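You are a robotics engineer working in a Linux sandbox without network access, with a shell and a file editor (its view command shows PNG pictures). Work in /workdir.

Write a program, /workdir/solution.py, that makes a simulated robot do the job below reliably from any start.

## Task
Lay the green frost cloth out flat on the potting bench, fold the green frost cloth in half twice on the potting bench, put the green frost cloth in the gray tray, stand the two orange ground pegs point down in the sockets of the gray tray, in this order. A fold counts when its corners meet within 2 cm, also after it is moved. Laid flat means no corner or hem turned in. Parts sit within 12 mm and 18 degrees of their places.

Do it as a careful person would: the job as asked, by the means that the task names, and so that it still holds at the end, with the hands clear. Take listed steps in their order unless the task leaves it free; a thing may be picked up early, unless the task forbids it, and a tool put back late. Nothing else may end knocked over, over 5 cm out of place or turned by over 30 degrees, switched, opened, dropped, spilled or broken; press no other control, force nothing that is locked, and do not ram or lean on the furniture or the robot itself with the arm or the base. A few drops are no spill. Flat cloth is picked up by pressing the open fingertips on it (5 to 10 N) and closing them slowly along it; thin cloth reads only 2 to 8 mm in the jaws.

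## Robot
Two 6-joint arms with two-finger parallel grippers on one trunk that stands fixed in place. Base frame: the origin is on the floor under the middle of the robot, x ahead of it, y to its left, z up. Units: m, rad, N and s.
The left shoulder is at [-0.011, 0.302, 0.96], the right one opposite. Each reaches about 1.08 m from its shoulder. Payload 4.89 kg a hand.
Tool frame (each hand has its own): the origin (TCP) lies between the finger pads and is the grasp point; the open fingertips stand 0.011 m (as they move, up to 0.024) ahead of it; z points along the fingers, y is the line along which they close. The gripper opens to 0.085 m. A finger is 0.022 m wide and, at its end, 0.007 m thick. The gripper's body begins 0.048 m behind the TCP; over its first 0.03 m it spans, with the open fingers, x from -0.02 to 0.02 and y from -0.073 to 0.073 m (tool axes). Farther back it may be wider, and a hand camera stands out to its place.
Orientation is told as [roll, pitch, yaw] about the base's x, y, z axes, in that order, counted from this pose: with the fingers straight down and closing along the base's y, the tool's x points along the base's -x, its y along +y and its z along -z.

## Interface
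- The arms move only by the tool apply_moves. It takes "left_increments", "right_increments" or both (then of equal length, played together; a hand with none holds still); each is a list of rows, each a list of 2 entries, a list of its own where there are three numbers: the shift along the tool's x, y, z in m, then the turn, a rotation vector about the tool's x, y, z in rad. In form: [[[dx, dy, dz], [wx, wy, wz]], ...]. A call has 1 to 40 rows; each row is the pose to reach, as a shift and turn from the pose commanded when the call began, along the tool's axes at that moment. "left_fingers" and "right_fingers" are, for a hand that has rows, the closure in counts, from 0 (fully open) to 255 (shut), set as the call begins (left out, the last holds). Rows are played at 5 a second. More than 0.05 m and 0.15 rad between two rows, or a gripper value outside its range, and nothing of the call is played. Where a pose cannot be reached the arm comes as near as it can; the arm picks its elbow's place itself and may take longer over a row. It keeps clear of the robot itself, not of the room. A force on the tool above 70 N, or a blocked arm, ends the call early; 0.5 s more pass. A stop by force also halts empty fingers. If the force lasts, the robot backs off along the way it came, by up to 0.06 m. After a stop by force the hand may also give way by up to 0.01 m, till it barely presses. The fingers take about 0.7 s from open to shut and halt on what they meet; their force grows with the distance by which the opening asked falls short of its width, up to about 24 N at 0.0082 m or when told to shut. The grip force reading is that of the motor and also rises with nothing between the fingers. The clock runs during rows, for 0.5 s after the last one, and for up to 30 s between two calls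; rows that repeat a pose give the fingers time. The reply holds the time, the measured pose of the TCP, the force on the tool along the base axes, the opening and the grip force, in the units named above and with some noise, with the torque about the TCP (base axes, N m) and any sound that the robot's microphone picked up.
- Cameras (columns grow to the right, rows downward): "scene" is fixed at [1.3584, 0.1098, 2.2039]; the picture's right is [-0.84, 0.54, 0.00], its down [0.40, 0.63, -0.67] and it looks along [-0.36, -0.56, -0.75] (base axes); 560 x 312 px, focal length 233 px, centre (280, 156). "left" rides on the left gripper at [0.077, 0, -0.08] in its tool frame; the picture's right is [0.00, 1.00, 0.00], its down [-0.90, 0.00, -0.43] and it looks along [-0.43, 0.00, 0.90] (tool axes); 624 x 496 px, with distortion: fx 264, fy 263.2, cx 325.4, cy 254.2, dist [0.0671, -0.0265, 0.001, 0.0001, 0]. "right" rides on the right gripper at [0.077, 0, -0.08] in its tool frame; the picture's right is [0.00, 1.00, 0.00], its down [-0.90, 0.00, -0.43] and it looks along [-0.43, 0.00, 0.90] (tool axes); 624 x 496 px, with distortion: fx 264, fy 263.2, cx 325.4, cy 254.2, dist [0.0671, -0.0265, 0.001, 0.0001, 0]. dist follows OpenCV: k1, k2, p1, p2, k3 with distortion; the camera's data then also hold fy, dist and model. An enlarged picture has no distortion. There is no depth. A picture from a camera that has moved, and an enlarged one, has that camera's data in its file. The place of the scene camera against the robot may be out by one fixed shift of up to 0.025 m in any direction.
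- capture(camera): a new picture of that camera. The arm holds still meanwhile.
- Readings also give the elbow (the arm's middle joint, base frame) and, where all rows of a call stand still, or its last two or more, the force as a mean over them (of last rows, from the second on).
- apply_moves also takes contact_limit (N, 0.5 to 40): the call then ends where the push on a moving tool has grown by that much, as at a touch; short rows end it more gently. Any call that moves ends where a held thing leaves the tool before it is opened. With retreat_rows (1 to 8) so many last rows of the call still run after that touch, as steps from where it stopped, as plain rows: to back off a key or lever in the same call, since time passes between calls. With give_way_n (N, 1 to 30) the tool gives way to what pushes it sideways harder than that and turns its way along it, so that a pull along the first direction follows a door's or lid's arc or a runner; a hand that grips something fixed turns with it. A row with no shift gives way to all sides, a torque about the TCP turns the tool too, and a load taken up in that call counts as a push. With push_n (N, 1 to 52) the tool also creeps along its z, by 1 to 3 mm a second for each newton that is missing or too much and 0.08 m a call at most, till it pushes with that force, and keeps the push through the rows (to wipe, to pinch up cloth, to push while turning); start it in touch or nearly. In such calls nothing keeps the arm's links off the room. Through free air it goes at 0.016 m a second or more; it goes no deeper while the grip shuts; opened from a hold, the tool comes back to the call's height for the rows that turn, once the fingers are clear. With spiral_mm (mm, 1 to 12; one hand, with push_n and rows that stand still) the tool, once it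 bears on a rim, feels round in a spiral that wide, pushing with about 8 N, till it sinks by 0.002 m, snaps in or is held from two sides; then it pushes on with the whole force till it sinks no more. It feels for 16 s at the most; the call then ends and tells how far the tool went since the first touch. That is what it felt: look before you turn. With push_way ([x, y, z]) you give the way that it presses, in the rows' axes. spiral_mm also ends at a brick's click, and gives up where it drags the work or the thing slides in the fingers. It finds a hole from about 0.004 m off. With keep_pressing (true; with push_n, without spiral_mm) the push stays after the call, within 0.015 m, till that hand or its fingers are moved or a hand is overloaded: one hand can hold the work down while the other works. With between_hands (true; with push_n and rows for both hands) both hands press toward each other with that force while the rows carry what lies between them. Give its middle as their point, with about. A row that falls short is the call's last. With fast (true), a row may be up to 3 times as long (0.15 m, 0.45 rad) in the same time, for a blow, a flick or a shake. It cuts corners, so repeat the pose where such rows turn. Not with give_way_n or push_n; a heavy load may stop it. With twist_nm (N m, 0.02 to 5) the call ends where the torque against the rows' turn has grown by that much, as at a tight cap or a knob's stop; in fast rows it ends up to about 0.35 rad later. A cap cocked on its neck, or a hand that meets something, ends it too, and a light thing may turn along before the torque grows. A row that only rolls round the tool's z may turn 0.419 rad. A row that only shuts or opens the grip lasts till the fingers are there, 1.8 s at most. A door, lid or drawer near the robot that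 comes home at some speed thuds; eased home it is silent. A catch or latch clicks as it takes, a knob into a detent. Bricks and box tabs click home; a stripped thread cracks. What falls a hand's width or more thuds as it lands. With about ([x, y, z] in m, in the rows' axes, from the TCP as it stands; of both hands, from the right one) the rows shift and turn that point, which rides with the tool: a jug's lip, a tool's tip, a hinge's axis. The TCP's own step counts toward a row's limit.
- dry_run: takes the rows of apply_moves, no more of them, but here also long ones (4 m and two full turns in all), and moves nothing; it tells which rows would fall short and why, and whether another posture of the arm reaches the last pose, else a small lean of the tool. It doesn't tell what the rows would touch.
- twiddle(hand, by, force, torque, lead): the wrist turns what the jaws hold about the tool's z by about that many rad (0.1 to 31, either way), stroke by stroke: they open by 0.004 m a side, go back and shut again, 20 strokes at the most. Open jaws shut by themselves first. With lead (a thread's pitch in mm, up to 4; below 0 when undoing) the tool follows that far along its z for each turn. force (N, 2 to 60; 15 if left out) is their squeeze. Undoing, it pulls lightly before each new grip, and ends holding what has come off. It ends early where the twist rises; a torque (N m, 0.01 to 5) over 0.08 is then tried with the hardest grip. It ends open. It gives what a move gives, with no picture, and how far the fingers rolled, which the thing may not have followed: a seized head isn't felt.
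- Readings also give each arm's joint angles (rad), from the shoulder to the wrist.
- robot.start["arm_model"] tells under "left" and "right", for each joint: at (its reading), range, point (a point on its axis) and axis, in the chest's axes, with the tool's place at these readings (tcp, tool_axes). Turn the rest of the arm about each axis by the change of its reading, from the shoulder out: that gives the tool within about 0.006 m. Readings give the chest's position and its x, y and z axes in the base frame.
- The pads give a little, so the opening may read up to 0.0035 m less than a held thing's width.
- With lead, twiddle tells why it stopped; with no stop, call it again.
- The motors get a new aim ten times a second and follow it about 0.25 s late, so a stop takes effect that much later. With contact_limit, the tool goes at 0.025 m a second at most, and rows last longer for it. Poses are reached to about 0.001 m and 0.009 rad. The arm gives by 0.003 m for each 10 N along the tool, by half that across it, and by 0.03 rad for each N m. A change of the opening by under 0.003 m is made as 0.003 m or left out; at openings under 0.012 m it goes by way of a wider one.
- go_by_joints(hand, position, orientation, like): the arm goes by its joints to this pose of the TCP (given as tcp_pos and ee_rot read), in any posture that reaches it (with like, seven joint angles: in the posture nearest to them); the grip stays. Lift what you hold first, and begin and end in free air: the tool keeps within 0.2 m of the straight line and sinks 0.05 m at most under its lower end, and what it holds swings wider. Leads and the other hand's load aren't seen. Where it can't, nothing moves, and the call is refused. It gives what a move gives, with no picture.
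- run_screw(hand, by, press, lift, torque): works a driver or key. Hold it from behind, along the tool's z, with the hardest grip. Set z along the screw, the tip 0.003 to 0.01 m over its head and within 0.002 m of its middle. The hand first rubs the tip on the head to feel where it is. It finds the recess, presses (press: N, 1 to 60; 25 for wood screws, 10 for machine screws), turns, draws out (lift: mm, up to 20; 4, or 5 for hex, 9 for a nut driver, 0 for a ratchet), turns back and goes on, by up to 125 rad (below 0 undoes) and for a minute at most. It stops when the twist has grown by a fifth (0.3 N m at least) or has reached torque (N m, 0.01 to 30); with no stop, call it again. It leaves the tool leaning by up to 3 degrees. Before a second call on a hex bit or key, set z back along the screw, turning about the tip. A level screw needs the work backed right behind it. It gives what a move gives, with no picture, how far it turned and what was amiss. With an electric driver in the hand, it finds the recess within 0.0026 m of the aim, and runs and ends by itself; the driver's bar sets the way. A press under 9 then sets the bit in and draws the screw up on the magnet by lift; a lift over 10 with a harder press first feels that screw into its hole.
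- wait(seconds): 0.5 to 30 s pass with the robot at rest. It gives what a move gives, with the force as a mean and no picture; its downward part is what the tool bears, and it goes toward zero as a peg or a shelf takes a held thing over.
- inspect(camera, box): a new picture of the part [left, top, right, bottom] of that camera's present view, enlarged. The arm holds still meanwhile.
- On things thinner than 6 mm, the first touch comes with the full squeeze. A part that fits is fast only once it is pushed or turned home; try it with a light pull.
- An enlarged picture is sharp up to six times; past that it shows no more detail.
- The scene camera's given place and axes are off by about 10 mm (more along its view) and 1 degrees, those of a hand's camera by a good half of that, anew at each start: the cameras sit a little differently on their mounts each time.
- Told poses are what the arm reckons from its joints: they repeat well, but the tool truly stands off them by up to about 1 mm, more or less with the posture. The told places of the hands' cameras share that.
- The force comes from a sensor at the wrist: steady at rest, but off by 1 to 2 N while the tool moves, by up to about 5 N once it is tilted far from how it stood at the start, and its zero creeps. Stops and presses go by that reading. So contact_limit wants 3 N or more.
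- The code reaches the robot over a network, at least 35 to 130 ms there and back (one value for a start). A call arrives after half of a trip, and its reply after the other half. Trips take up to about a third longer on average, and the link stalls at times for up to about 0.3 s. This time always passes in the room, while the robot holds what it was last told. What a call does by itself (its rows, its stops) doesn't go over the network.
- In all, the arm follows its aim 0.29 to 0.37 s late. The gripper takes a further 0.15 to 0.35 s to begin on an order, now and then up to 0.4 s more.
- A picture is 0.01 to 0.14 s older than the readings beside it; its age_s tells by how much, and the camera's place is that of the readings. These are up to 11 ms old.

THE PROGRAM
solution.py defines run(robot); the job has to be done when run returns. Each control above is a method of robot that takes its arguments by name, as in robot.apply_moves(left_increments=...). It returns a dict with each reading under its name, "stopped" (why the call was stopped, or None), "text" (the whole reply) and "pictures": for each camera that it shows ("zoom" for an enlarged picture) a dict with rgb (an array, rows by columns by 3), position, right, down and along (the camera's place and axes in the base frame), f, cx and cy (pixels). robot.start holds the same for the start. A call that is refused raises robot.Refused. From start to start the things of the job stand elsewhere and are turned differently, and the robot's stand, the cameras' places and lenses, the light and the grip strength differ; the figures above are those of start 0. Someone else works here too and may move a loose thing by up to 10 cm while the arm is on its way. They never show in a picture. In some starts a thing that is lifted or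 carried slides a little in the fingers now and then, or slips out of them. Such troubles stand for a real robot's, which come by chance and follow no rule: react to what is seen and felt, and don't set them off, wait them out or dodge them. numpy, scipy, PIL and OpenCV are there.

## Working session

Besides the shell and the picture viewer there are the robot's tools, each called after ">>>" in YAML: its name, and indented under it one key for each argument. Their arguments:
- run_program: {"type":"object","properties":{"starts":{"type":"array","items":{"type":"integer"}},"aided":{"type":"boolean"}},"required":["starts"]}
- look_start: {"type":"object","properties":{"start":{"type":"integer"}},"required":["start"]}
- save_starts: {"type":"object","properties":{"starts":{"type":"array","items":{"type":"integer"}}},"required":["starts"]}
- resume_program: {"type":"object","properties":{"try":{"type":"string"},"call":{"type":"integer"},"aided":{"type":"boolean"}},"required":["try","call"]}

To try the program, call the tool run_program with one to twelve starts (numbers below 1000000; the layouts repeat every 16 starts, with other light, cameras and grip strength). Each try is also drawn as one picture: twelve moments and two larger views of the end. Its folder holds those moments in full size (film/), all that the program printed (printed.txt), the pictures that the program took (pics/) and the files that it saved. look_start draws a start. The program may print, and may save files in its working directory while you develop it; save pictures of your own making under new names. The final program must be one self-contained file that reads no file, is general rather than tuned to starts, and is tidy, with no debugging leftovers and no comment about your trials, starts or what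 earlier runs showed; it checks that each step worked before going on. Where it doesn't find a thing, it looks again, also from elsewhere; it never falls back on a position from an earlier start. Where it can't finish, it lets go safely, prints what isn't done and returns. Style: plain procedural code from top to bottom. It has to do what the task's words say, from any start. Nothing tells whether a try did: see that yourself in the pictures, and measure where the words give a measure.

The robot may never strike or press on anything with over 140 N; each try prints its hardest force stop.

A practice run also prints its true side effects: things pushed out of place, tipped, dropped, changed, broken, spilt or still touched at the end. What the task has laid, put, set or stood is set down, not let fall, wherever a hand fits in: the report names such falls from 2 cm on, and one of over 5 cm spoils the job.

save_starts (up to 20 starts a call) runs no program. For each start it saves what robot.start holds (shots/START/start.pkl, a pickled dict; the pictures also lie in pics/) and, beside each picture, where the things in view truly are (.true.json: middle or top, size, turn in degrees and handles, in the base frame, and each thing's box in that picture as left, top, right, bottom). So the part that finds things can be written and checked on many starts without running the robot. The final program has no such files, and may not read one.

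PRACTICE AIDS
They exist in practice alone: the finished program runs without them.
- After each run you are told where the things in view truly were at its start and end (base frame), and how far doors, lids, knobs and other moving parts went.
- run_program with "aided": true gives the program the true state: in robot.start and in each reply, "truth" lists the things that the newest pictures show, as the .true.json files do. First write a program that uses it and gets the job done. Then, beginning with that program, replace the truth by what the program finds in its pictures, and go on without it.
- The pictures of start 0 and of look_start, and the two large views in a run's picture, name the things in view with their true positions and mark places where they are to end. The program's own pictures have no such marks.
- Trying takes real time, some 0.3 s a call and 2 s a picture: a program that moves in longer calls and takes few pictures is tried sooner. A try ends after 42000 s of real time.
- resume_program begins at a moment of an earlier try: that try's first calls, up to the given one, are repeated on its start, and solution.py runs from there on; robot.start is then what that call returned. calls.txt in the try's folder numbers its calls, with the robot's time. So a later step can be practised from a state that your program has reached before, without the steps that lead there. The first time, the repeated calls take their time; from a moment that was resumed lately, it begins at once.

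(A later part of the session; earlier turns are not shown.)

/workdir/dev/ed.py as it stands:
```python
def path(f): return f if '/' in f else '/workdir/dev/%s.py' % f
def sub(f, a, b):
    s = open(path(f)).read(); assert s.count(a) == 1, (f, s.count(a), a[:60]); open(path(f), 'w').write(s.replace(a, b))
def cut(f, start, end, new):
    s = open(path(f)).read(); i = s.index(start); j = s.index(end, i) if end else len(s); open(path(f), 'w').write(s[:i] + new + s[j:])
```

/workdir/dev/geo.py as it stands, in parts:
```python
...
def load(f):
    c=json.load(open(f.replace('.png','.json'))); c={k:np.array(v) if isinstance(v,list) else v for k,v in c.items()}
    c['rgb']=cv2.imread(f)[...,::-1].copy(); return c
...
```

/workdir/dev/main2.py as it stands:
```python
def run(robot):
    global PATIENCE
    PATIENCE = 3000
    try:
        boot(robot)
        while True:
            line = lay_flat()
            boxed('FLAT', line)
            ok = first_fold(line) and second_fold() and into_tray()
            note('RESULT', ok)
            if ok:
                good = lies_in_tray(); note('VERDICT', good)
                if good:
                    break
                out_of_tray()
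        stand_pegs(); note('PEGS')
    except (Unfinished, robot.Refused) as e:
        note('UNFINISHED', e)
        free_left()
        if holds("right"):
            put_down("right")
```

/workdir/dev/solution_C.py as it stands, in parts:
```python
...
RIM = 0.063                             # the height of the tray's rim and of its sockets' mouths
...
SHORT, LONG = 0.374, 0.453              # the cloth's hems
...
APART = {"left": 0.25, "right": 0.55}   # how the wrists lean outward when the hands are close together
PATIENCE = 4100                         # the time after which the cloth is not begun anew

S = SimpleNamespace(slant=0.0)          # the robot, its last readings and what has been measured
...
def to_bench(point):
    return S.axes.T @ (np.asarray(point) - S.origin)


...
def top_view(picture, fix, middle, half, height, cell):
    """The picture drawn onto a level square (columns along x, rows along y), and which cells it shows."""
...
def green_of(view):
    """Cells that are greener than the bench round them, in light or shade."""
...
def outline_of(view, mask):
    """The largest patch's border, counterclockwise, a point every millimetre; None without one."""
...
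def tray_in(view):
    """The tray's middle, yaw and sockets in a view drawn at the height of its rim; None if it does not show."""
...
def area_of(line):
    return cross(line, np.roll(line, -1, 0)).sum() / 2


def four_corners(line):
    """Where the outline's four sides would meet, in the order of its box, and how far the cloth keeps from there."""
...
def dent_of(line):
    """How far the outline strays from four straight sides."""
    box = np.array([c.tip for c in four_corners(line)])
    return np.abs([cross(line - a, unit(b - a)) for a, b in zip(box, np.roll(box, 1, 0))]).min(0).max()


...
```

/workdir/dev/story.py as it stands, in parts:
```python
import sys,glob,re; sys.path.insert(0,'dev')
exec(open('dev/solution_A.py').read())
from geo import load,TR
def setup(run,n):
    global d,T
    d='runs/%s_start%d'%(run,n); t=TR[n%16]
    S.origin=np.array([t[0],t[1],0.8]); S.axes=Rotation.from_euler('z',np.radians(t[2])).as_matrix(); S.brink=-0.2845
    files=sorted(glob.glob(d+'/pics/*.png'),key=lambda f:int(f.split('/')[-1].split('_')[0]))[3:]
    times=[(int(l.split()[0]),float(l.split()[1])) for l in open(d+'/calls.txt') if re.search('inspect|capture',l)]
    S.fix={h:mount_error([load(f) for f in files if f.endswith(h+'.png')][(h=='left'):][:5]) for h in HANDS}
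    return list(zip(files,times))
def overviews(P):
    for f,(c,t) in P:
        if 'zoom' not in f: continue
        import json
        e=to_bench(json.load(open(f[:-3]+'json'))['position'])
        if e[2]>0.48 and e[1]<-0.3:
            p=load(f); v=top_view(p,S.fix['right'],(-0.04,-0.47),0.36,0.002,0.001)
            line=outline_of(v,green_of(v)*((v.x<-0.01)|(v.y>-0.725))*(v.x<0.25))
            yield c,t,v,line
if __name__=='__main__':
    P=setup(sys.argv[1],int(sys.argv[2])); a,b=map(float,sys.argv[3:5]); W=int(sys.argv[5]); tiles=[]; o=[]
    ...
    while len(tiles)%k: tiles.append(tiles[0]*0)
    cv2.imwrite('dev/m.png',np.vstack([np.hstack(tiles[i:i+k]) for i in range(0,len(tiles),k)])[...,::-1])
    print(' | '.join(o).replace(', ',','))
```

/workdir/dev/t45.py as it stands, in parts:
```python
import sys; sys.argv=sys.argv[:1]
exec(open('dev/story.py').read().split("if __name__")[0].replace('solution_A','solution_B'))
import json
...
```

```bash
cd /workdir; for n in 0 1 2 5 9 10 11 12 15 26; do echo "== $n: $(grep -E 'STAGED|slide|peg grip|ring|peg (l|r)' runs/114_start$n/log.txt | sed -E 's/array//g; s/peg grip ([a-z])[a-z]* \[.*\] level/G\1/; s/(slide \[[^]]*\] \[[^]]*\]).*/\1/; s/ +/ /g; s/0\././g' | sed -n '3,$p' | tr '\n' ';' | cut -c1-620)"; done
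```

```text
== 0:  33 STAGED 0 [(([-.226, -.069]), ([., 1.])), (([-.196, -.017]), ([-., -1.]))]; 45 peg right [-.223 -.073] [. 1.] (.6, .0); 54 Gr .0119 .0112; 62 ring .0 [ . -.0006]; 92 slide [-.197 -.004] [-.029 . ]; 100 peg left [-.225 -.017] [-. -1.] None; 112 peg right [-.223 -.017] [-. -1.] None; 122 Gr .0116 .0109; 154 peg right [-.191 -.237] [ .05 -1. ] (.6, .0); 164 Gr -.0013 .0109; 172 ring .0 [-.0006 -.0006];
== 1:  43 STAGED 0 [(([-.226, -.07 ]), ([., 1.])), (([-.198, -.016]), ([-., -1.]))]; 55 peg right [-.226 -.069] [. 1.] (.6, .0); 65 Gr .0109 .0107; 72 ring .0 [-.0012 . ]; 106 slide [-.198 -.004] [-.029 -. ]; 119 peg left [-.228 -.015] [-. -1.] (.6, .2); 129 Gl .0123 .0111; 136 ring .0 [-.0006 .0018];
== 2:  32 STAGED 0 [(([-.227, -.07 ]), ([., 1.])), (([-.225, .07 ]), ([-., -1.]))]; 40 peg left [-.227 .07 ] [-. -1.] (.6, .0); 49 Gl .0123 .0108; 56 ring .1 [.0018 . ]; 71 peg left [-.225 -.072] [. 1.] (.6, .0); 80 Gl .0121 .0108; 87 ring .0 [.0018 .0024];
== 5:  34 STAGED 0 [(([-.225, -.07 ]), ([., 1.])), (([-.197, -.016]), ([-., -1.]))]; 42 peg left [-.226 -.071] [. 1.] (.6, .0); 52 Gl .0126 .0108; 60 ring .0 [.0018 . ]; 86 slide [-.198 -.002] [-.029 . ]; 93 peg left [-.222 -.063] [-. -1.] (.6, .2); 103 Gl .0120 .0112; 110 ring .0 [.0018 .0018];
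== 9:  36 STAGED 0 [(([-.226, -.069]), ([., 1.])), (([-.198, -.015]), ([-., -1.]))]; 49 peg right [-.228 -.071] [. 1.] (.6, .0); 59 Gr .0126 .0107; 67 ring .0 [. .0006]; 102 slide [-.198 -.002] [-.029 . ]; 118 peg right [-.228 -.013] [-. -1.] (.6, .2); 128 Gr .0126 .0107; 136 ring .0 [-.0012 .0018];
== 10:  37 STAGED 0 [(([-.225, -.07 ]), ([., 1.])), (([-.225, .068]), ([-., -1.]))]; 46 peg left [-.227 .069] [-. -1.] (.6, .0); 56 Gl .0119 .0108; 62 ring .8 [.0006 .0006]; 78 peg left [-.225 -.069] [. 1.] (.6, .0); 88 Gl .0121 .0108; 96 ring .4 [.0006 .0012];
== 11:  44 STAGED 0 [(([-.227, -.068]), ([., 1.])), (([-.227, .068]), ([-., -1.]))]; 51 peg left [-.226 .071] [-. -1.] None; 71 Gl .0102 .0107; 93 peg left [-.226 -.069] [. 1.] (.6, .0); 108 Gl .0101 .0111; 118 ring 1.4 [-.0024 . ]; 142 peg left [-.188 -.237] [ .16 -.99] (.6, .0); 154 Gl -.0028 .0107; 161 ring 1.0 [-.0006 -.0018];
== 12:  81 STAGED 0 [(([-.226, -.068]), ([., 1.])), (([-.226, .068]), ([-., -1.]))]; 89 peg left [-.225 .071] [-. -1.] (.6, .0); 100 Gl .0120 .0112; 107 ring .6 [. .]; 122 peg left [-.227 -.069] [. 1.] (.6, .0); 132 Gl .0122 .0109; 139 ring .2 [. .0006]; 144 ring .2 [.0006 .0006];
== 15:  41 STAGED 0 [(([-.226, -.07 ]), ([., 1.])), (([-.226, .068]), ([-., -1.]))]; 50 peg left [-.226 .071] [-. -1.] (.6, .0); 62 Gl .0122 .0107; 68 ring .7 [.0012 .0012]; 85 peg left [-.226 -.069] [. 1.] (.6, .0); 95 Gl .0121 .0107; 103 ring .3 [.0006 .0024];
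== 26:  38 STAGED 0 [(([-.226, -.068]), ([., 1.])), (([-.226, .068]), ([-., -1.]))]; 47 peg left [-.227 .071] [-. -1.] (.6, .0); 57 Gl .0121 .0109; 64 ring .7 [.0012 .0012]; 80 peg left [-.225 -.069] [. 1.] (.6, .0); 90 Gl .0121 .0112; 98 ring .4 [.0006 .0012];
```

```bash
cd /workdir; python3 - <<'E'
import sys; sys.path.insert(0,'dev')
from ed import *
sub('core','PATIENCE = 4100','PATIENCE = 3000')
E
python3 dev/clean.py solution.py; cp solution.py dev/solution_C.py; python3 -c "import solution"; grep -n -E "note\(|shown\(|truth|open\(|pickle|\bD\." solution.py; diff dev/solution_B.py solution.py | grep -c '^[<>]'
```

```text
unused: []
1741 lines; longest 128
38
```

>>> run_program:
  starts: [156,157,158,159,160,161,162,163,164,165,166,167]

```text
start 156: the program ran to its end; ended at 624 s after 323 calls; force stops 0; side effects: none; picture: runs/115_start156/film.png
truly, at the start (base frame, m): green frost cloth middle [0.622, -0.069, 0.825], its own corners [[0.585, 0.034, 0.801], [0.511, -0.071, 0.818], [0.69, -0.206, 0.803], [0.616, -0.005, 0.852]], 19% lying open; potting bench top [0.96, 0.46, 0.8], turned -90.0 degrees; gray tray top [0.714, 0.3, 0.817], turned -90.0 degrees; orange ground peg middle [0.487, 0.368, 0.82], turned 180.0 degrees; orange ground peg middle [0.487, 0.232, 0.82], turned 0.0 degrees; frost kit board middle [0.662, 0.3, 0.806], turned -90.0 degrees; gray tray middle [0.701, 0.3, 0.838], turned -90.0 degrees; potting scoop middle [0.727, 0.588, 0.821], turned -92.0 degrees; ball of twine middle [0.835, 0.53, 0.835], turned -90.0 degrees; mycorrhizae pouch middle [0.959, 0.378, 0.854], turned -121.0 degrees; small spray bottle trigger middle [0.78, -0.514, 0.98], turned to -0.0 degrees (shut 0.0, open 20.0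)
truly, at the end (base frame, m): green frost cloth middle [0.708, 0.304, 0.82], its own corners [[0.591, 0.382, 0.823], [0.597, 0.377, 0.824], [0.594, 0.383, 0.818], [0.592, 0.381, 0.821]], 26% lying open; gray tray top [0.714, 0.299, 0.817], turned -89.0 degrees; orange ground peg middle [0.555, 0.357, 0.865], turned 136.0 degrees; orange ground peg middle [0.556, 0.238, 0.865], turned 113.0 degrees; frost kit board middle [0.662, 0.3, 0.806], turned -90.0 degrees; gray tray middle [0.7, 0.299, 0.838], turned -89.0 degrees; small spray bottle trigger middle [0.78, -0.514, 0.98], turned to -0.0 degrees (shut 0.0, open 20.0); small spray bottle middle [0.77, -0.485, 0.912], turned 110.0 degrees; potting scoop middle [0.727, 0.588, 0.821], turned -92.0 degrees
truly, parts that move: small spray bottle trigger turns from 0 (shut) to 20 (open) degrees: -0 at the start, -0 to -0 on the way, -0 at the end

start 157: the program ran to its end; ended at 1627 s after 831 calls; force stops 0; side effects: none; picture: runs/115_start157/film.png
truly, at the start (base frame, m): green frost cloth middle [0.647, -0.227, 0.827], its own corners [[0.635, -0.116, 0.801], [0.545, -0.22, 0.812], [0.717, -0.352, 0.801], [0.654, -0.163, 0.879]], 17% lying open; potting bench top [1.06, 0.31, 0.8], turned -90.0 degrees; gray tray top [0.814, 0.15, 0.817], turned -90.0 degrees; orange ground peg middle [0.587, 0.218, 0.82], turned 180.0 degrees; orange ground peg middle [0.587, 0.082, 0.82], turned 0.0 degrees; frost kit board middle [0.762, 0.15, 0.806], turned -90.0 degrees; gray tray middle [0.801, 0.15, 0.838], turned -90.0 degrees
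truly, at the end (base frame, m): green frost cloth middle [0.811, 0.152, 0.821], its own corners [[0.693, 0.235, 0.819], [0.698, 0.23, 0.822], [0.707, 0.233, 0.818], [0.707, 0.234, 0.82]], 26% lying open; gray tray top [0.816, 0.152, 0.817], turned -91.0 degrees; orange ground peg middle [0.659, 0.214, 0.865], turned 90.0 degrees; orange ground peg middle [0.657, 0.094, 0.865], turned 90.0 degrees; frost kit board middle [0.762, 0.15, 0.806], turned -90.0 degrees; gray tray middle [0.802, 0.152, 0.838], turned -91.0 degrees; small spray bottle trigger middle [0.88, -0.664, 0.98], turned to -0.0 degrees (shut 0.0, open 20.0); small spray bottle middle [0.87, -0.635, 0.912], turned 110.0 degrees
truly, parts that move: small spray bottle trigger turns from 0 (shut) to 20 (open) degrees: -0 at the start, -0 to -0 on the way, -0 at the end

start 158: the program ran to its end; ended at 676 s after 333 calls; force stops 0; side effects: none; picture: runs/115_start158/film.png
truly, at the start (base frame, m): green frost cloth middle [0.789, -0.185, 0.828], its own corners [[0.78, -0.066, 0.801], [0.687, -0.142, 0.816], [0.849, -0.288, 0.807], [0.803, -0.12, 0.839]], 16% lying open; potting bench top [1.11, 0.41, 0.8], turned -90.0 degrees; gray tray top [0.864, 0.25, 0.817], turned -90.0 degrees; orange ground peg middle [0.637, 0.318, 0.82], turned 180.0 degrees; orange ground peg middle [0.637, 0.182, 0.82], turned 0.0 degrees; frost kit board middle [0.812, 0.25, 0.806], turned -90.0 degrees; gray tray middle [0.851, 0.25, 0.838], turned -90.0 degrees
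truly, at the end (base frame, m): green frost cloth middle [0.861, 0.257, 0.821], its own corners [[0.744, 0.333, 0.822], [0.75, 0.329, 0.824], [0.743, 0.332, 0.818], [0.744, 0.334, 0.819]], 26% lying open; potting bench top [1.11, 0.41, 0.8], turned -90.0 degrees; gray tray top [0.864, 0.251, 0.817], turned -90.0 degrees; orange ground peg middle [0.706, 0.312, 0.865], turned 89.0 degrees; orange ground peg middle [0.705, 0.191, 0.865], turned 90.0 degrees; frost kit board middle [0.812, 0.25, 0.806], turned -90.0 degrees; gray tray middle [0.85, 0.251, 0.838], turned -90.0 degrees; small spray bottle trigger middle [0.93, -0.564, 0.98], turned to -0.0 degrees (shut 0.0, open 20.0); small spray bottle middle [0.92, -0.535, 0.912], turned 110.0 degrees; potting scoop middle [0.847, 0.55, 0.821], turned -94.0 degrees
truly, parts that move: small spray bottle trigger turns from 0 (shut) to 20 (open) degrees: -0 at the start, -0 to -0 on the way, -0 at the end

start 159: the program ran to its end; ended at 1420 s after 720 calls; force stops 0; side effects: none; picture: runs/115_start159/film.png
truly, at the start (base frame, m): green frost cloth middle [0.499, -0.212, 0.826], its own corners [[0.478, -0.095, 0.801], [0.395, -0.194, 0.815], [0.569, -0.316, 0.801], [0.605, -0.175, 0.801]], 21% lying open; potting bench top [0.91, 0.41, 0.8], turned -90.0 degrees; gray tray top [0.664, 0.25, 0.817], turned -90.0 degrees; orange ground peg middle [0.437, 0.318, 0.82], turned 180.0 degrees; orange ground peg middle [0.437, 0.182, 0.82], turned 0.0 degrees; gray tray middle [0.651, 0.25, 0.838], turned -90.0 degrees; frost kit board middle [0.612, 0.25, 0.806], turned -90.0 degrees; small spray bottle trigger middle [0.73, -0.564, 0.98], turned to -0.0 degrees (shut 0.0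, open 20.0); small spray bottle middle [0.72, -0.535, 0.912], turned 110.0 degrees
truly, at the end (base frame, m): green frost cloth middle [0.66, 0.257, 0.821], its own corners [[0.546, 0.339, 0.823], [0.551, 0.333, 0.824], [0.547, 0.338, 0.818], [0.549, 0.338, 0.821]], 26% lying open; gray tray top [0.664, 0.25, 0.817], turned -90.0 degrees; orange ground peg middle [0.505, 0.311, 0.865], turned 141.0 degrees; orange ground peg middle [0.506, 0.191, 0.865], turned 114.0 degrees; frost kit board middle [0.612, 0.25, 0.806], turned -90.0 degrees; gray tray middle [0.651, 0.25, 0.838], turned -90.0 degrees; small spray bottle trigger middle [0.73, -0.564, 0.98], turned to -0.0 degrees (shut 0.0, open 20.0); small spray bottle middle [0.72, -0.535, 0.912], turned 110.0 degrees; potting scoop middle [0.652, 0.538, 0.821], turned -105.0 degrees
truly, parts that move: small spray bottle trigger turns from 0 (shut) to 20 (open) degrees: -0 at the start, -0 to -0 on the way, -0 at the end

start 160: the program ran to its end; ended at 733 s after 370 calls; force stops 0; side effects: none; picture: runs/115_start160/film.png
truly, at the start (base frame, m): green frost cloth middle [0.709, -0.462, 0.825], its own corners [[0.666, -0.348, 0.801], [0.604, -0.456, 0.816], [0.807, -0.57, 0.801], [0.782, -0.418, 0.804]], 20% lying open; potting bench top [1.11, 0.11, 0.8], turned -90.0 degrees; gray tray top [0.864, -0.05, 0.817], turned -90.0 degrees; orange ground peg middle [0.637, 0.018, 0.82], turned 180.0 degrees; orange ground peg middle [0.637, -0.118, 0.82], turned 0.0 degrees; frost kit board middle [0.812, -0.05, 0.806], turned -90.0 degrees; gray tray middle [0.851, -0.05, 0.838], turned -90.0 degrees
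truly, at the end (base frame, m): green frost cloth middle [0.862, -0.044, 0.821], its own corners [[0.748, 0.032, 0.827], [0.746, 0.036, 0.828], [0.754, 0.035, 0.82], [0.749, 0.038, 0.818]], 26% lying open; gray tray top [0.863, -0.05, 0.817], turned -90.0 degrees; orange ground peg middle [0.705, 0.01, 0.865], turned 90.0 degrees; orange ground peg middle [0.705, -0.11, 0.865], turned 91.0 degrees; frost kit board middle [0.812, -0.05, 0.806], turned -90.0 degrees; gray tray middle [0.85, -0.05, 0.838], turned -90.0 degrees; small spray bottle trigger middle [0.93, -0.864, 0.98], turned to -0.0 degrees (shut 0.0, open 20.0); small spray bottle middle [0.92, -0.835, 0.912], turned 110.0 degrees; ball of twine middle [0.971, 0.19, 0.835], turned -89.0 degrees
truly, parts that move: small spray bottle trigger turns from 0 (shut) to 20 (open) degrees: -0 at the start, -0 to -0 on the way, -0 at the end

start 161: the program ran to its end; ended at 1189 s after 608 calls; force stops 0; side effects: none; picture: runs/115_start161/film.png
truly, at the start (base frame, m): green frost cloth middle [0.34, -0.665, 0.82], its own corners [[0.395, -0.575, 0.801], [0.279, -0.554, 0.814], [0.28, -0.793, 0.806], [0.451, -0.769, 0.801]], 28% lying open; gray tray top [0.752, -0.399, 0.817], turned -135.0 degrees; orange ground peg middle [0.64, -0.19, 0.82], turned 135.0 degrees; orange ground peg middle [0.544, -0.286, 0.82], turned -45.0 degrees; frost kit board middle [0.716, -0.362, 0.806], turned -135.0 degrees
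truly, at the end (base frame, m): green frost cloth middle [0.752, -0.384, 0.82], its own corners [[0.73, -0.251, 0.827], [0.732, -0.246, 0.82], [0.73, -0.247, 0.819], [0.728, -0.248, 0.818]], 26% lying open; potting bench top [1.04, -0.459, 0.8], turned -135.0 degrees; gray tray top [0.754, -0.394, 0.817], turned -135.0 degrees; orange ground peg middle [0.684, -0.24, 0.865], turned 45.0 degrees; orange ground peg middle [0.6, -0.325, 0.865], turned 46.0 degrees; small spray bottle trigger middle [0.224, -1.021, 0.98], turned to -0.0 degrees (shut 0.0, open 20.0); frost kit board middle [0.716, -0.362, 0.806], turned -135.0 degrees; gray tray middle [0.744, -0.385, 0.838], turned -135.0 degrees; small spray bottle middle [0.237, -0.993, 0.912], turned 65.0 degrees; potting scoop middle [0.938, -0.187, 0.821], turned -143.0 degrees; ball of twine middle [0.981, -0.308, 0.835], turned -136.0 degrees
truly, parts that move: small spray bottle trigger turns from 0 (shut) to 20 (open) degrees: -0 at the start, -0 to -0 on the way, -0 at the end

start 162: the program ran to its end; ended at 564 s after 274 calls; force stops 0; side effects: none; picture: runs/115_start162/film.png
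truly, at the start (base frame, m): green frost cloth middle [0.59, -0.19, 0.827], its own corners [[0.567, -0.079, 0.801], [0.491, -0.189, 0.806], [0.673, -0.289, 0.801], [0.718, -0.173, 0.801]], 21% lying open; potting bench top [1.01, 0.41, 0.8], turned -90.0 degrees; gray tray top [0.764, 0.25, 0.817], turned -90.0 degrees; orange ground peg middle [0.537, 0.318, 0.82], turned 180.0 degrees; orange ground peg middle [0.537, 0.182, 0.82], turned 0.0 degrees; gray tray middle [0.751, 0.25, 0.838], turned -90.0 degrees; frost kit board middle [0.712, 0.25, 0.806], turned -90.0 degrees; ball of twine middle [0.88, 0.49, 0.835], turned -83.0 degrees; potting scoop middle [0.749, 0.57, 0.821], turned -102.0 degrees; mycorrhizae pouch middle [1.009, 0.328, 0.854], turned -121.0 degrees; plant label middle [0.878, 0.585, 0.801], turned -90.0 degrees; pouch top middle [1.069, 0.293, 0.927]; measuring jug middle [1.025, 0.59, 0.872], turned 0.0 degrees
truly, at the end (base frame, m): green frost cloth middle [0.761, 0.261, 0.822], its own corners [[0.645, 0.341, 0.821], [0.653, 0.338, 0.824], [0.635, 0.336, 0.818], [0.641, 0.326, 0.822]], 26% lying open; gray tray top [0.765, 0.251, 0.817], turned -91.0 degrees; orange ground peg middle [0.608, 0.313, 0.865], turned 107.0 degrees; orange ground peg middle [0.606, 0.194, 0.865], turned 90.0 degrees; frost kit board middle [0.712, 0.25, 0.806], turned -90.0 degrees; gray tray middle [0.751, 0.251, 0.838], turned -91.0 degrees; small spray bottle trigger middle [0.83, -0.564, 0.98], turned to -0.0 degrees (shut 0.0, open 20.0); small spray bottle middle [0.82, -0.535, 0.912], turned 110.0 degrees
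truly, parts that move: small spray bottle trigger turns from 0 (shut) to 20 (open) degrees: -0 at the start, -0 to -0 on the way, -0 at the end

start 163: the program ran to its end; ended at 2117 s after 1080 calls; force stops 0; side effects: none; picture: runs/115_start163/film.png
truly, at the start (base frame, m): green frost cloth middle [0.739, -0.207, 0.825], its own corners [[0.725, -0.098, 0.801], [0.624, -0.178, 0.813], [0.799, -0.301, 0.801], [0.792, -0.153, 0.851]], 21% lying open; potting bench top [1.06, 0.36, 0.8], turned -90.0 degrees; gray tray top [0.814, 0.2, 0.817], turned -90.0 degrees; orange ground peg middle [0.587, 0.268, 0.82], turned 180.0 degrees; orange ground peg middle [0.587, 0.132, 0.82], turned 0.0 degrees; frost kit board middle [0.762, 0.2, 0.806], turned -90.0 degrees; gray tray middle [0.801, 0.2, 0.838], turned -90.0 degrees
truly, at the end (base frame, m): green frost cloth middle [0.837, 0.246, 0.821], its own corners [[0.713, 0.299, 0.818], [0.714, 0.301, 0.819], [0.704, 0.303, 0.82], [0.71, 0.301, 0.822]], 26% lying open; gray tray top [0.839, 0.235, 0.817], turned -80.0 degrees; orange ground peg middle [0.674, 0.268, 0.865], turned 90.0 degrees; orange ground peg middle [0.694, 0.149, 0.865], turned 90.0 degrees; frost kit board middle [0.762, 0.2, 0.806], turned -90.0 degrees; gray tray middle [0.826, 0.233, 0.838], turned -80.0 degrees; small spray bottle trigger middle [0.88, -0.614, 0.98], turned to -0.0 degrees (shut 0.0, open 20.0); small spray bottle middle [0.87, -0.585, 0.912], turned 110.0 degrees; ball of twine middle [0.922, 0.435, 0.835], turned -99.0 degrees; potting scoop middle [0.798, 0.531, 0.821], turned -96.0 degrees
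truly, parts that move: small spray bottle trigger turns from 0 (shut) to 20 (open) degrees: -0 at the start, -0 to -0 on the way, -0 at the end

start 164: the program ran to its end; ended at 667 s after 338 calls; force stops 0; side effects: none; picture: runs/115_start164/film.png
truly, at the start (base frame, m): green frost cloth middle [0.629, -0.268, 0.825], its own corners [[0.604, -0.145, 0.801], [0.53, -0.251, 0.806], [0.702, -0.376, 0.801], [0.691, -0.293, 0.84]], 23% lying open; potting bench top [0.96, 0.36, 0.8], turned -90.0 degrees; gray tray top [0.714, 0.2, 0.817], turned -90.0 degrees; orange ground peg middle [0.487, 0.268, 0.82], turned 180.0 degrees; orange ground peg middle [0.487, 0.132, 0.82], turned 0.0 degrees; frost kit board middle [0.662, 0.2, 0.806], turned -90.0 degrees; gray tray middle [0.701, 0.2, 0.838], turned -90.0 degrees; small spray bottle trigger middle [0.78, -0.614, 0.98], turned to -0.0 degrees (shut 0.0, open 20.0); small spray bottle middle [0.77, -0.585, 0.912], turned 110.0 degrees
truly, at the end (base frame, m): green frost cloth middle [0.711, 0.203, 0.82], its own corners [[0.594, 0.282, 0.824], [0.598, 0.278, 0.827], [0.595, 0.283, 0.819], [0.595, 0.282, 0.822]], 26% lying open; gray tray top [0.712, 0.199, 0.817], turned -90.0 degrees; orange ground peg middle [0.553, 0.14, 0.865], turned 91.0 degrees; orange ground peg middle [0.553, 0.259, 0.865], turned 113.0 degrees; frost kit board middle [0.662, 0.2, 0.806], turned -90.0 degrees; gray tray middle [0.699, 0.199, 0.838], turned -90.0 degrees; small spray bottle trigger middle [0.78, -0.614, 0.98], turned to -0.0 degrees (shut 0.0, open 20.0); small spray bottle middle [0.77, -0.585, 0.912], turned 110.0 degrees
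truly, parts that move: small spray bottle trigger turns from 0 (shut) to 20 (open) degrees: -0 at the start, -0 to -0 on the way, -0 at the end

start 165: the program ran to its end; ended at 1259 s after 612 calls; force stops 0; side effects: none; picture: runs/115_start165/film.png
truly, at the start (base frame, m): green frost cloth middle [0.781, -0.205, 0.826], its own corners [[0.776, -0.092, 0.801], [0.669, -0.17, 0.813], [0.824, -0.338, 0.801], [0.79, -0.154, 0.869]], 18% lying open; gray tray top [0.914, 0.2, 0.817], turned -90.0 degrees; orange ground peg middle [0.687, 0.268, 0.82], turned 180.0 degrees; orange ground peg middle [0.687, 0.132, 0.82], turned 0.0 degrees; frost kit board middle [0.862, 0.2, 0.806], turned -90.0 degrees; gray tray middle [0.901, 0.2, 0.838], turned -90.0 degrees
truly, at the end (base frame, m): green frost cloth middle [0.916, 0.199, 0.821], its own corners [[0.799, 0.282, 0.821], [0.805, 0.277, 0.823], [0.804, 0.274, 0.818], [0.803, 0.277, 0.82]], 26% lying open; gray tray top [0.915, 0.199, 0.817], turned -90.0 degrees; orange ground peg middle [0.758, 0.259, 0.865], turned 90.0 degrees; orange ground peg middle [0.758, 0.139, 0.865], turned 90.0 degrees; frost kit board middle [0.862, 0.2, 0.806], turned -90.0 degrees; gray tray middle [0.902, 0.199, 0.838], turned -90.0 degrees; small spray bottle trigger middle [0.98, -0.614, 0.98], turned to -0.0 degrees (shut 0.0, open 20.0); small spray bottle middle [0.97, -0.585, 0.912], turned 110.0 degrees
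truly, parts that move: small spray bottle trigger turns from 0 (shut) to 20 (open) degrees: -0 at the start, -0 to -0 on the way, -0 at the end

start 166: the program ran to its end; ended at 675 s after 335 calls; force stops 0; side effects: none; picture: runs/115_start166/film.png
truly, at the start (base frame, m): green frost cloth middle [0.686, -0.13, 0.829], its own corners [[0.658, -0.032, 0.801], [0.579, -0.116, 0.82], [0.772, -0.239, 0.808], [0.672, -0.075, 0.857]], 18% lying open; potting bench top [1.01, 0.41, 0.8], turned -90.0 degrees; gray tray top [0.764, 0.25, 0.817], turned -90.0 degrees; orange ground peg middle [0.537, 0.318, 0.82], turned 180.0 degrees; orange ground peg middle [0.537, 0.182, 0.82], turned 0.0 degrees; frost kit board middle [0.712, 0.25, 0.806], turned -90.0 degrees; gray tray middle [0.751, 0.25, 0.838], turned -90.0 degrees; small spray bottle trigger middle [0.83, -0.564, 0.98], turned to -0.0 degrees (shut 0.0, open 20.0); small spray bottle middle [0.82, -0.535, 0.912], turned 110.0 degrees; potting scoop middle [0.764, 0.534, 0.821], turned -99.0 degrees; ball of twine middle [0.885, 0.48, 0.835], turned -90.0 degrees; mycorrhizae pouch middle [1.009, 0.328, 0.854], turned -121.0 degrees; pouch top middle [1.069, 0.292, 0.927]
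truly, at the end (base frame, m): green frost cloth middle [0.761, 0.256, 0.82], its own corners [[0.646, 0.335, 0.823], [0.643, 0.336, 0.821], [0.645, 0.33, 0.82], [0.646, 0.33, 0.818]], 26% lying open; gray tray top [0.764, 0.25, 0.817], turned -90.0 degrees; orange ground peg middle [0.607, 0.312, 0.865], turned 108.0 degrees; orange ground peg middle [0.606, 0.191, 0.865], turned 90.0 degrees; frost kit board middle [0.712, 0.25, 0.806], turned -90.0 degrees; gray tray middle [0.751, 0.25, 0.838], turned -90.0 degrees; small spray bottle trigger middle [0.83, -0.564, 0.98], turned to -0.0 degrees (shut 0.0, open 20.0); small spray bottle middle [0.82, -0.535, 0.912], turned 110.0 degrees; potting scoop middle [0.764, 0.534, 0.821], turned -99.0 degrees
truly, parts that move: small spray bottle trigger turns from 0 (shut) to 20 (open) degrees: -0 at the start, -0 to -0 on the way, -0 at the end

start 167: the program ran to its end; ended at 1334 s after 638 calls; force stops 0; side effects: none; picture: runs/115_start167/film.png
truly, at the start (base frame, m): green frost cloth middle [0.577, -0.203, 0.823], its own corners [[0.554, -0.091, 0.801], [0.471, -0.19, 0.806], [0.66, -0.313, 0.801], [0.695, -0.164, 0.801]], 23% lying open; potting bench top [0.96, 0.36, 0.8], turned -90.0 degrees; gray tray top [0.714, 0.2, 0.817], turned -90.0 degrees; orange ground peg middle [0.487, 0.268, 0.82], turned 180.0 degrees; orange ground peg middle [0.487, 0.132, 0.82], turned 0.0 degrees; frost kit board middle [0.662, 0.2, 0.806], turned -90.0 degrees; gray tray middle [0.701, 0.2, 0.838], turned -90.0 degrees
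truly, at the end (base frame, m): green frost cloth middle [0.713, 0.207, 0.822], its own corners [[0.601, 0.283, 0.818], [0.591, 0.276, 0.843], [0.605, 0.279, 0.822], [0.613, 0.283, 0.828]], 26% lying open; gray tray top [0.713, 0.201, 0.817], turned -91.0 degrees; orange ground peg middle [0.555, 0.263, 0.865], turned 112.0 degrees; orange ground peg middle [0.553, 0.142, 0.865], turned 91.0 degrees; frost kit board middle [0.662, 0.2, 0.806], turned -90.0 degrees; gray tray middle [0.699, 0.201, 0.838], turned -91.0 degrees; small spray bottle trigger middle [0.78, -0.614, 0.98], turned to -0.0 degrees (shut 0.0, open 20.0); small spray bottle middle [0.77, -0.585, 0.912], turned 110.0 degrees; potting scoop middle [0.705, 0.497, 0.821], turned -79.0 degrees
truly, parts that move: small spray bottle trigger turns from 0 (shut) to 20 (open) degrees: -0 at the start, -0 to -0 on the way, -0 at the end
```

```bash
cd /workdir; cat runs/115_start*/printed.txt; python3 - <<'E'
from scipy.spatial.distance import pdist
K={156:[[0.591,0.382,0.823],[0.597,0.377,0.824],[0.594,0.383,0.818],[0.592,0.381,0.821]],
157:[[0.693,0.235,0.819],[0.698,0.23,0.822],[0.707,0.233,0.818],[0.707,0.234,0.82]],
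158:[[0.744,0.333,0.822],[0.75,0.329,0.824],[0.743,0.332,0.818],[0.744,0.334,0.819]],
159:[[0.546,0.339,0.823],[0.551,0.333,0.824],[0.547,0.338,0.818],[0.549,0.338,0.821]],
160:[[0.748,0.032,0.827],[0.746,0.036,0.828],[0.754,0.035,0.82],[0.749,0.038,0.818]],
161:[[0.73,-0.251,0.827],[0.732,-0.246,0.82],[0.73,-0.247,0.819],[0.728,-0.248,0.818]],
162:[[0.645,0.341,0.821],[0.653,0.338,0.824],[0.635,0.336,0.818],[0.641,0.326,0.822]],
163:[[0.713,0.299,0.818],[0.714,0.301,0.819],[0.704,0.303,0.82],[0.71,0.301,0.822]],
164:[[0.594,0.282,0.824],[0.598,0.278,0.827],[0.595,0.283,0.819],[0.595,0.282,0.822]],
165:[[0.799,0.282,0.821],[0.805,0.277,0.823],[0.804,0.274,0.818],[0.803,0.277,0.82]],
166:[[0.646,0.335,0.823],[0.643,0.336,0.821],[0.645,0.33,0.82],[0.646,0.33,0.818]],
167:[[0.601,0.283,0.818],[0.591,0.276,0.843],[0.605,0.279,0.822],[0.613,0.283,0.828]]}
print({n:round(pdist(k).max()*1000) for n,k in K.items()})
E
cat > dev/t46.py <<'E'
import sys; sys.argv=sys.argv[:1]
exec(open('dev/story.py').read().split("if __name__")[0].replace('solution_A','solution_C'))
import json
tiles=[]
def add(v,s):
    im=cv2.resize((255*(v.rgb.transpose(1,0,2)[::-1,::-1]/255)**0.7).astype(np.uint8),(290,290),interpolation=cv2.INTER_AREA)
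    cv2.putText(im,s,(2,11),0,0.45,(255,0,0),1); tiles.append(im)
for n in range(156,168):
    P=setup('115',n); h='right' if n in (160,161) else 'left'
    for f,(c,t) in P:
        if 'zoom' not in f: continue
        e=to_bench(json.load(open(f[:-3]+'json'))['position'])
        if abs(e[2]-0.4)<0.012 and abs(e[1])<0.06:
            v=top_view(load(f),S.fix[h],(0,0),0.19,0.025,0.0006); line=outline_of(v,green_of(v)); K=four_corners(line)
            print(n,t,'%.3f'%(area_of(line)/(SHORT*LONG/4)),[round(np.linalg.norm(K[i].tip-K[(i+1)%4].tip)*1000) for i in range(4)],[round(k.gap*1000) for k in K],round(dent_of(line)*1000))
            add(v,'%d t%d'%(n,t))
            if n==167: add(top_view(load(f),S.fix[h],(-0.1,0.08),0.06,0.025,0.0003),'167 corner')
        elif n==163 and abs(e[2]-0.32)<0.012 and np.linalg.norm(e[:2]-(-0.2,0))<0.015:
            tr=tray_in(top_view(load(f),S.fix['left'],(-0.1,0),0.2,RIM,0.0007)); print('   tray',t,tr and (tr.middle.round(3),round(np.degrees(tr.yaw))))
k=5
while len(tiles)%k: tiles.append(tiles[0]*0)
cv2.imwrite('dev/m.png',np.vstack([np.hstack(tiles[i:i+k]) for i in range(0,len(tiles),k)])[...,::-1])
E
python3 dev/t46.py
```

```text
{156: 9, 157: 14, 158: 10, 159: 9, 160: 11, 161: 10, 162: 19, 163: 10, 164: 10, 165: 10, 166: 7, 167: 28}
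156 555.8 0.996 [224, 185, 226, 188] [4, 3, 3, 4] 4
157 1560.2 1.032 [235, 187, 226, 189] [4, 1, 1, 3] 4
158 560.7 0.994 [222, 187, 226, 187] [4, 4, 2, 4] 4
159 1350.6 0.997 [226, 189, 224, 184] [3, 2, 3, 1] 3
160 650.6 1.026 [235, 187, 226, 188] [7, 0, 1, 0] 5
161 1070.2 1.005 [225, 188, 224, 187] [7, 2, 2, 2] 5
162 494.4 1.019 [230, 190, 227, 187] [6, 0, 2, 1] 6
   tray 34.8 (array([-0.001,  0.   ]), 0)
   tray 1987.5 (array([0.021, 0.036]), 10)
163 2031.6 1.025 [233, 186, 226, 188] [4, 3, 2, 3] 4
   tray 2033.3 (array([0.021, 0.036]), 10)
164 515.8 1.007 [224, 186, 225, 192] [6, 2, 2, 3] 5
165 474.2 0.930 [234, 191, 239, 169] [10, 4, 4, 30] 22
165 475.7 0.929 [234, 190, 240, 168] [10, 4, 4, 30] 22
165 1190.5 1.025 [224, 189, 231, 193] [3, 4, 3, 1] 4
166 562.8 1.015 [225, 188, 228, 188] [2, 3, 4, 3] 4
167 1264.4 1.026 [231, 188, 230, 185] [0, 0, 2, 8] 7
```

View /workdir/dev/m.png

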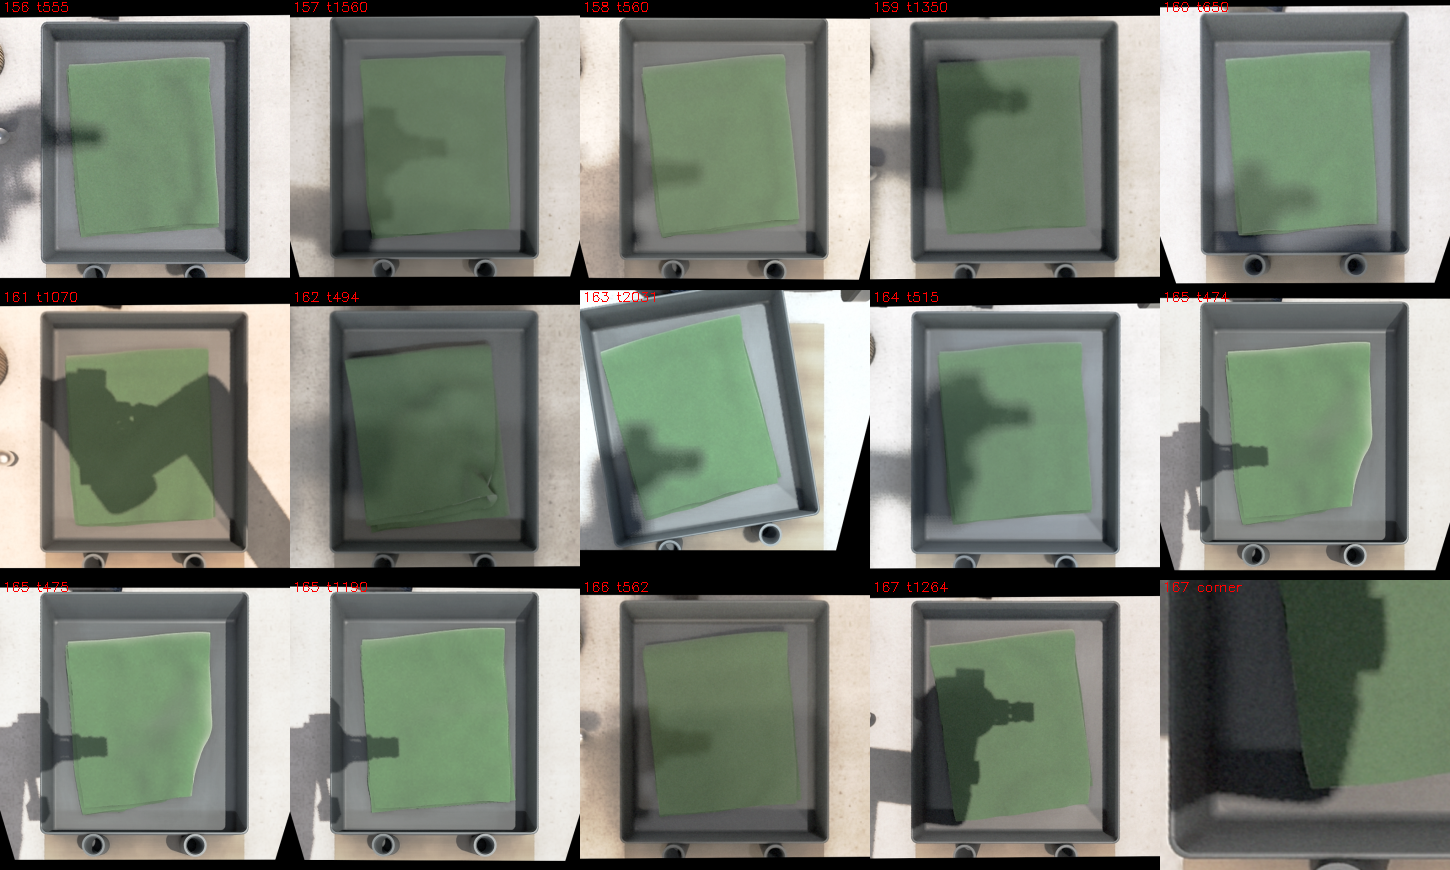

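```bash
cd /workdir; sed -i 's/^PATIENCE = 3000/PATIENCE = 7000/' solution.py dev/core.py; diff runs/115_start167/solution.py solution.py; python3 -c "import solution; print(solution.run, solution.PATIENCE)"
```

```text
36c36
< PATIENCE = 3000                         # the time after which the cloth is not begun anew
---
> PATIENCE = 7000                         # the time after which the cloth is not begun anew
<function run at 0x7f9ec38139c0> 7000
```

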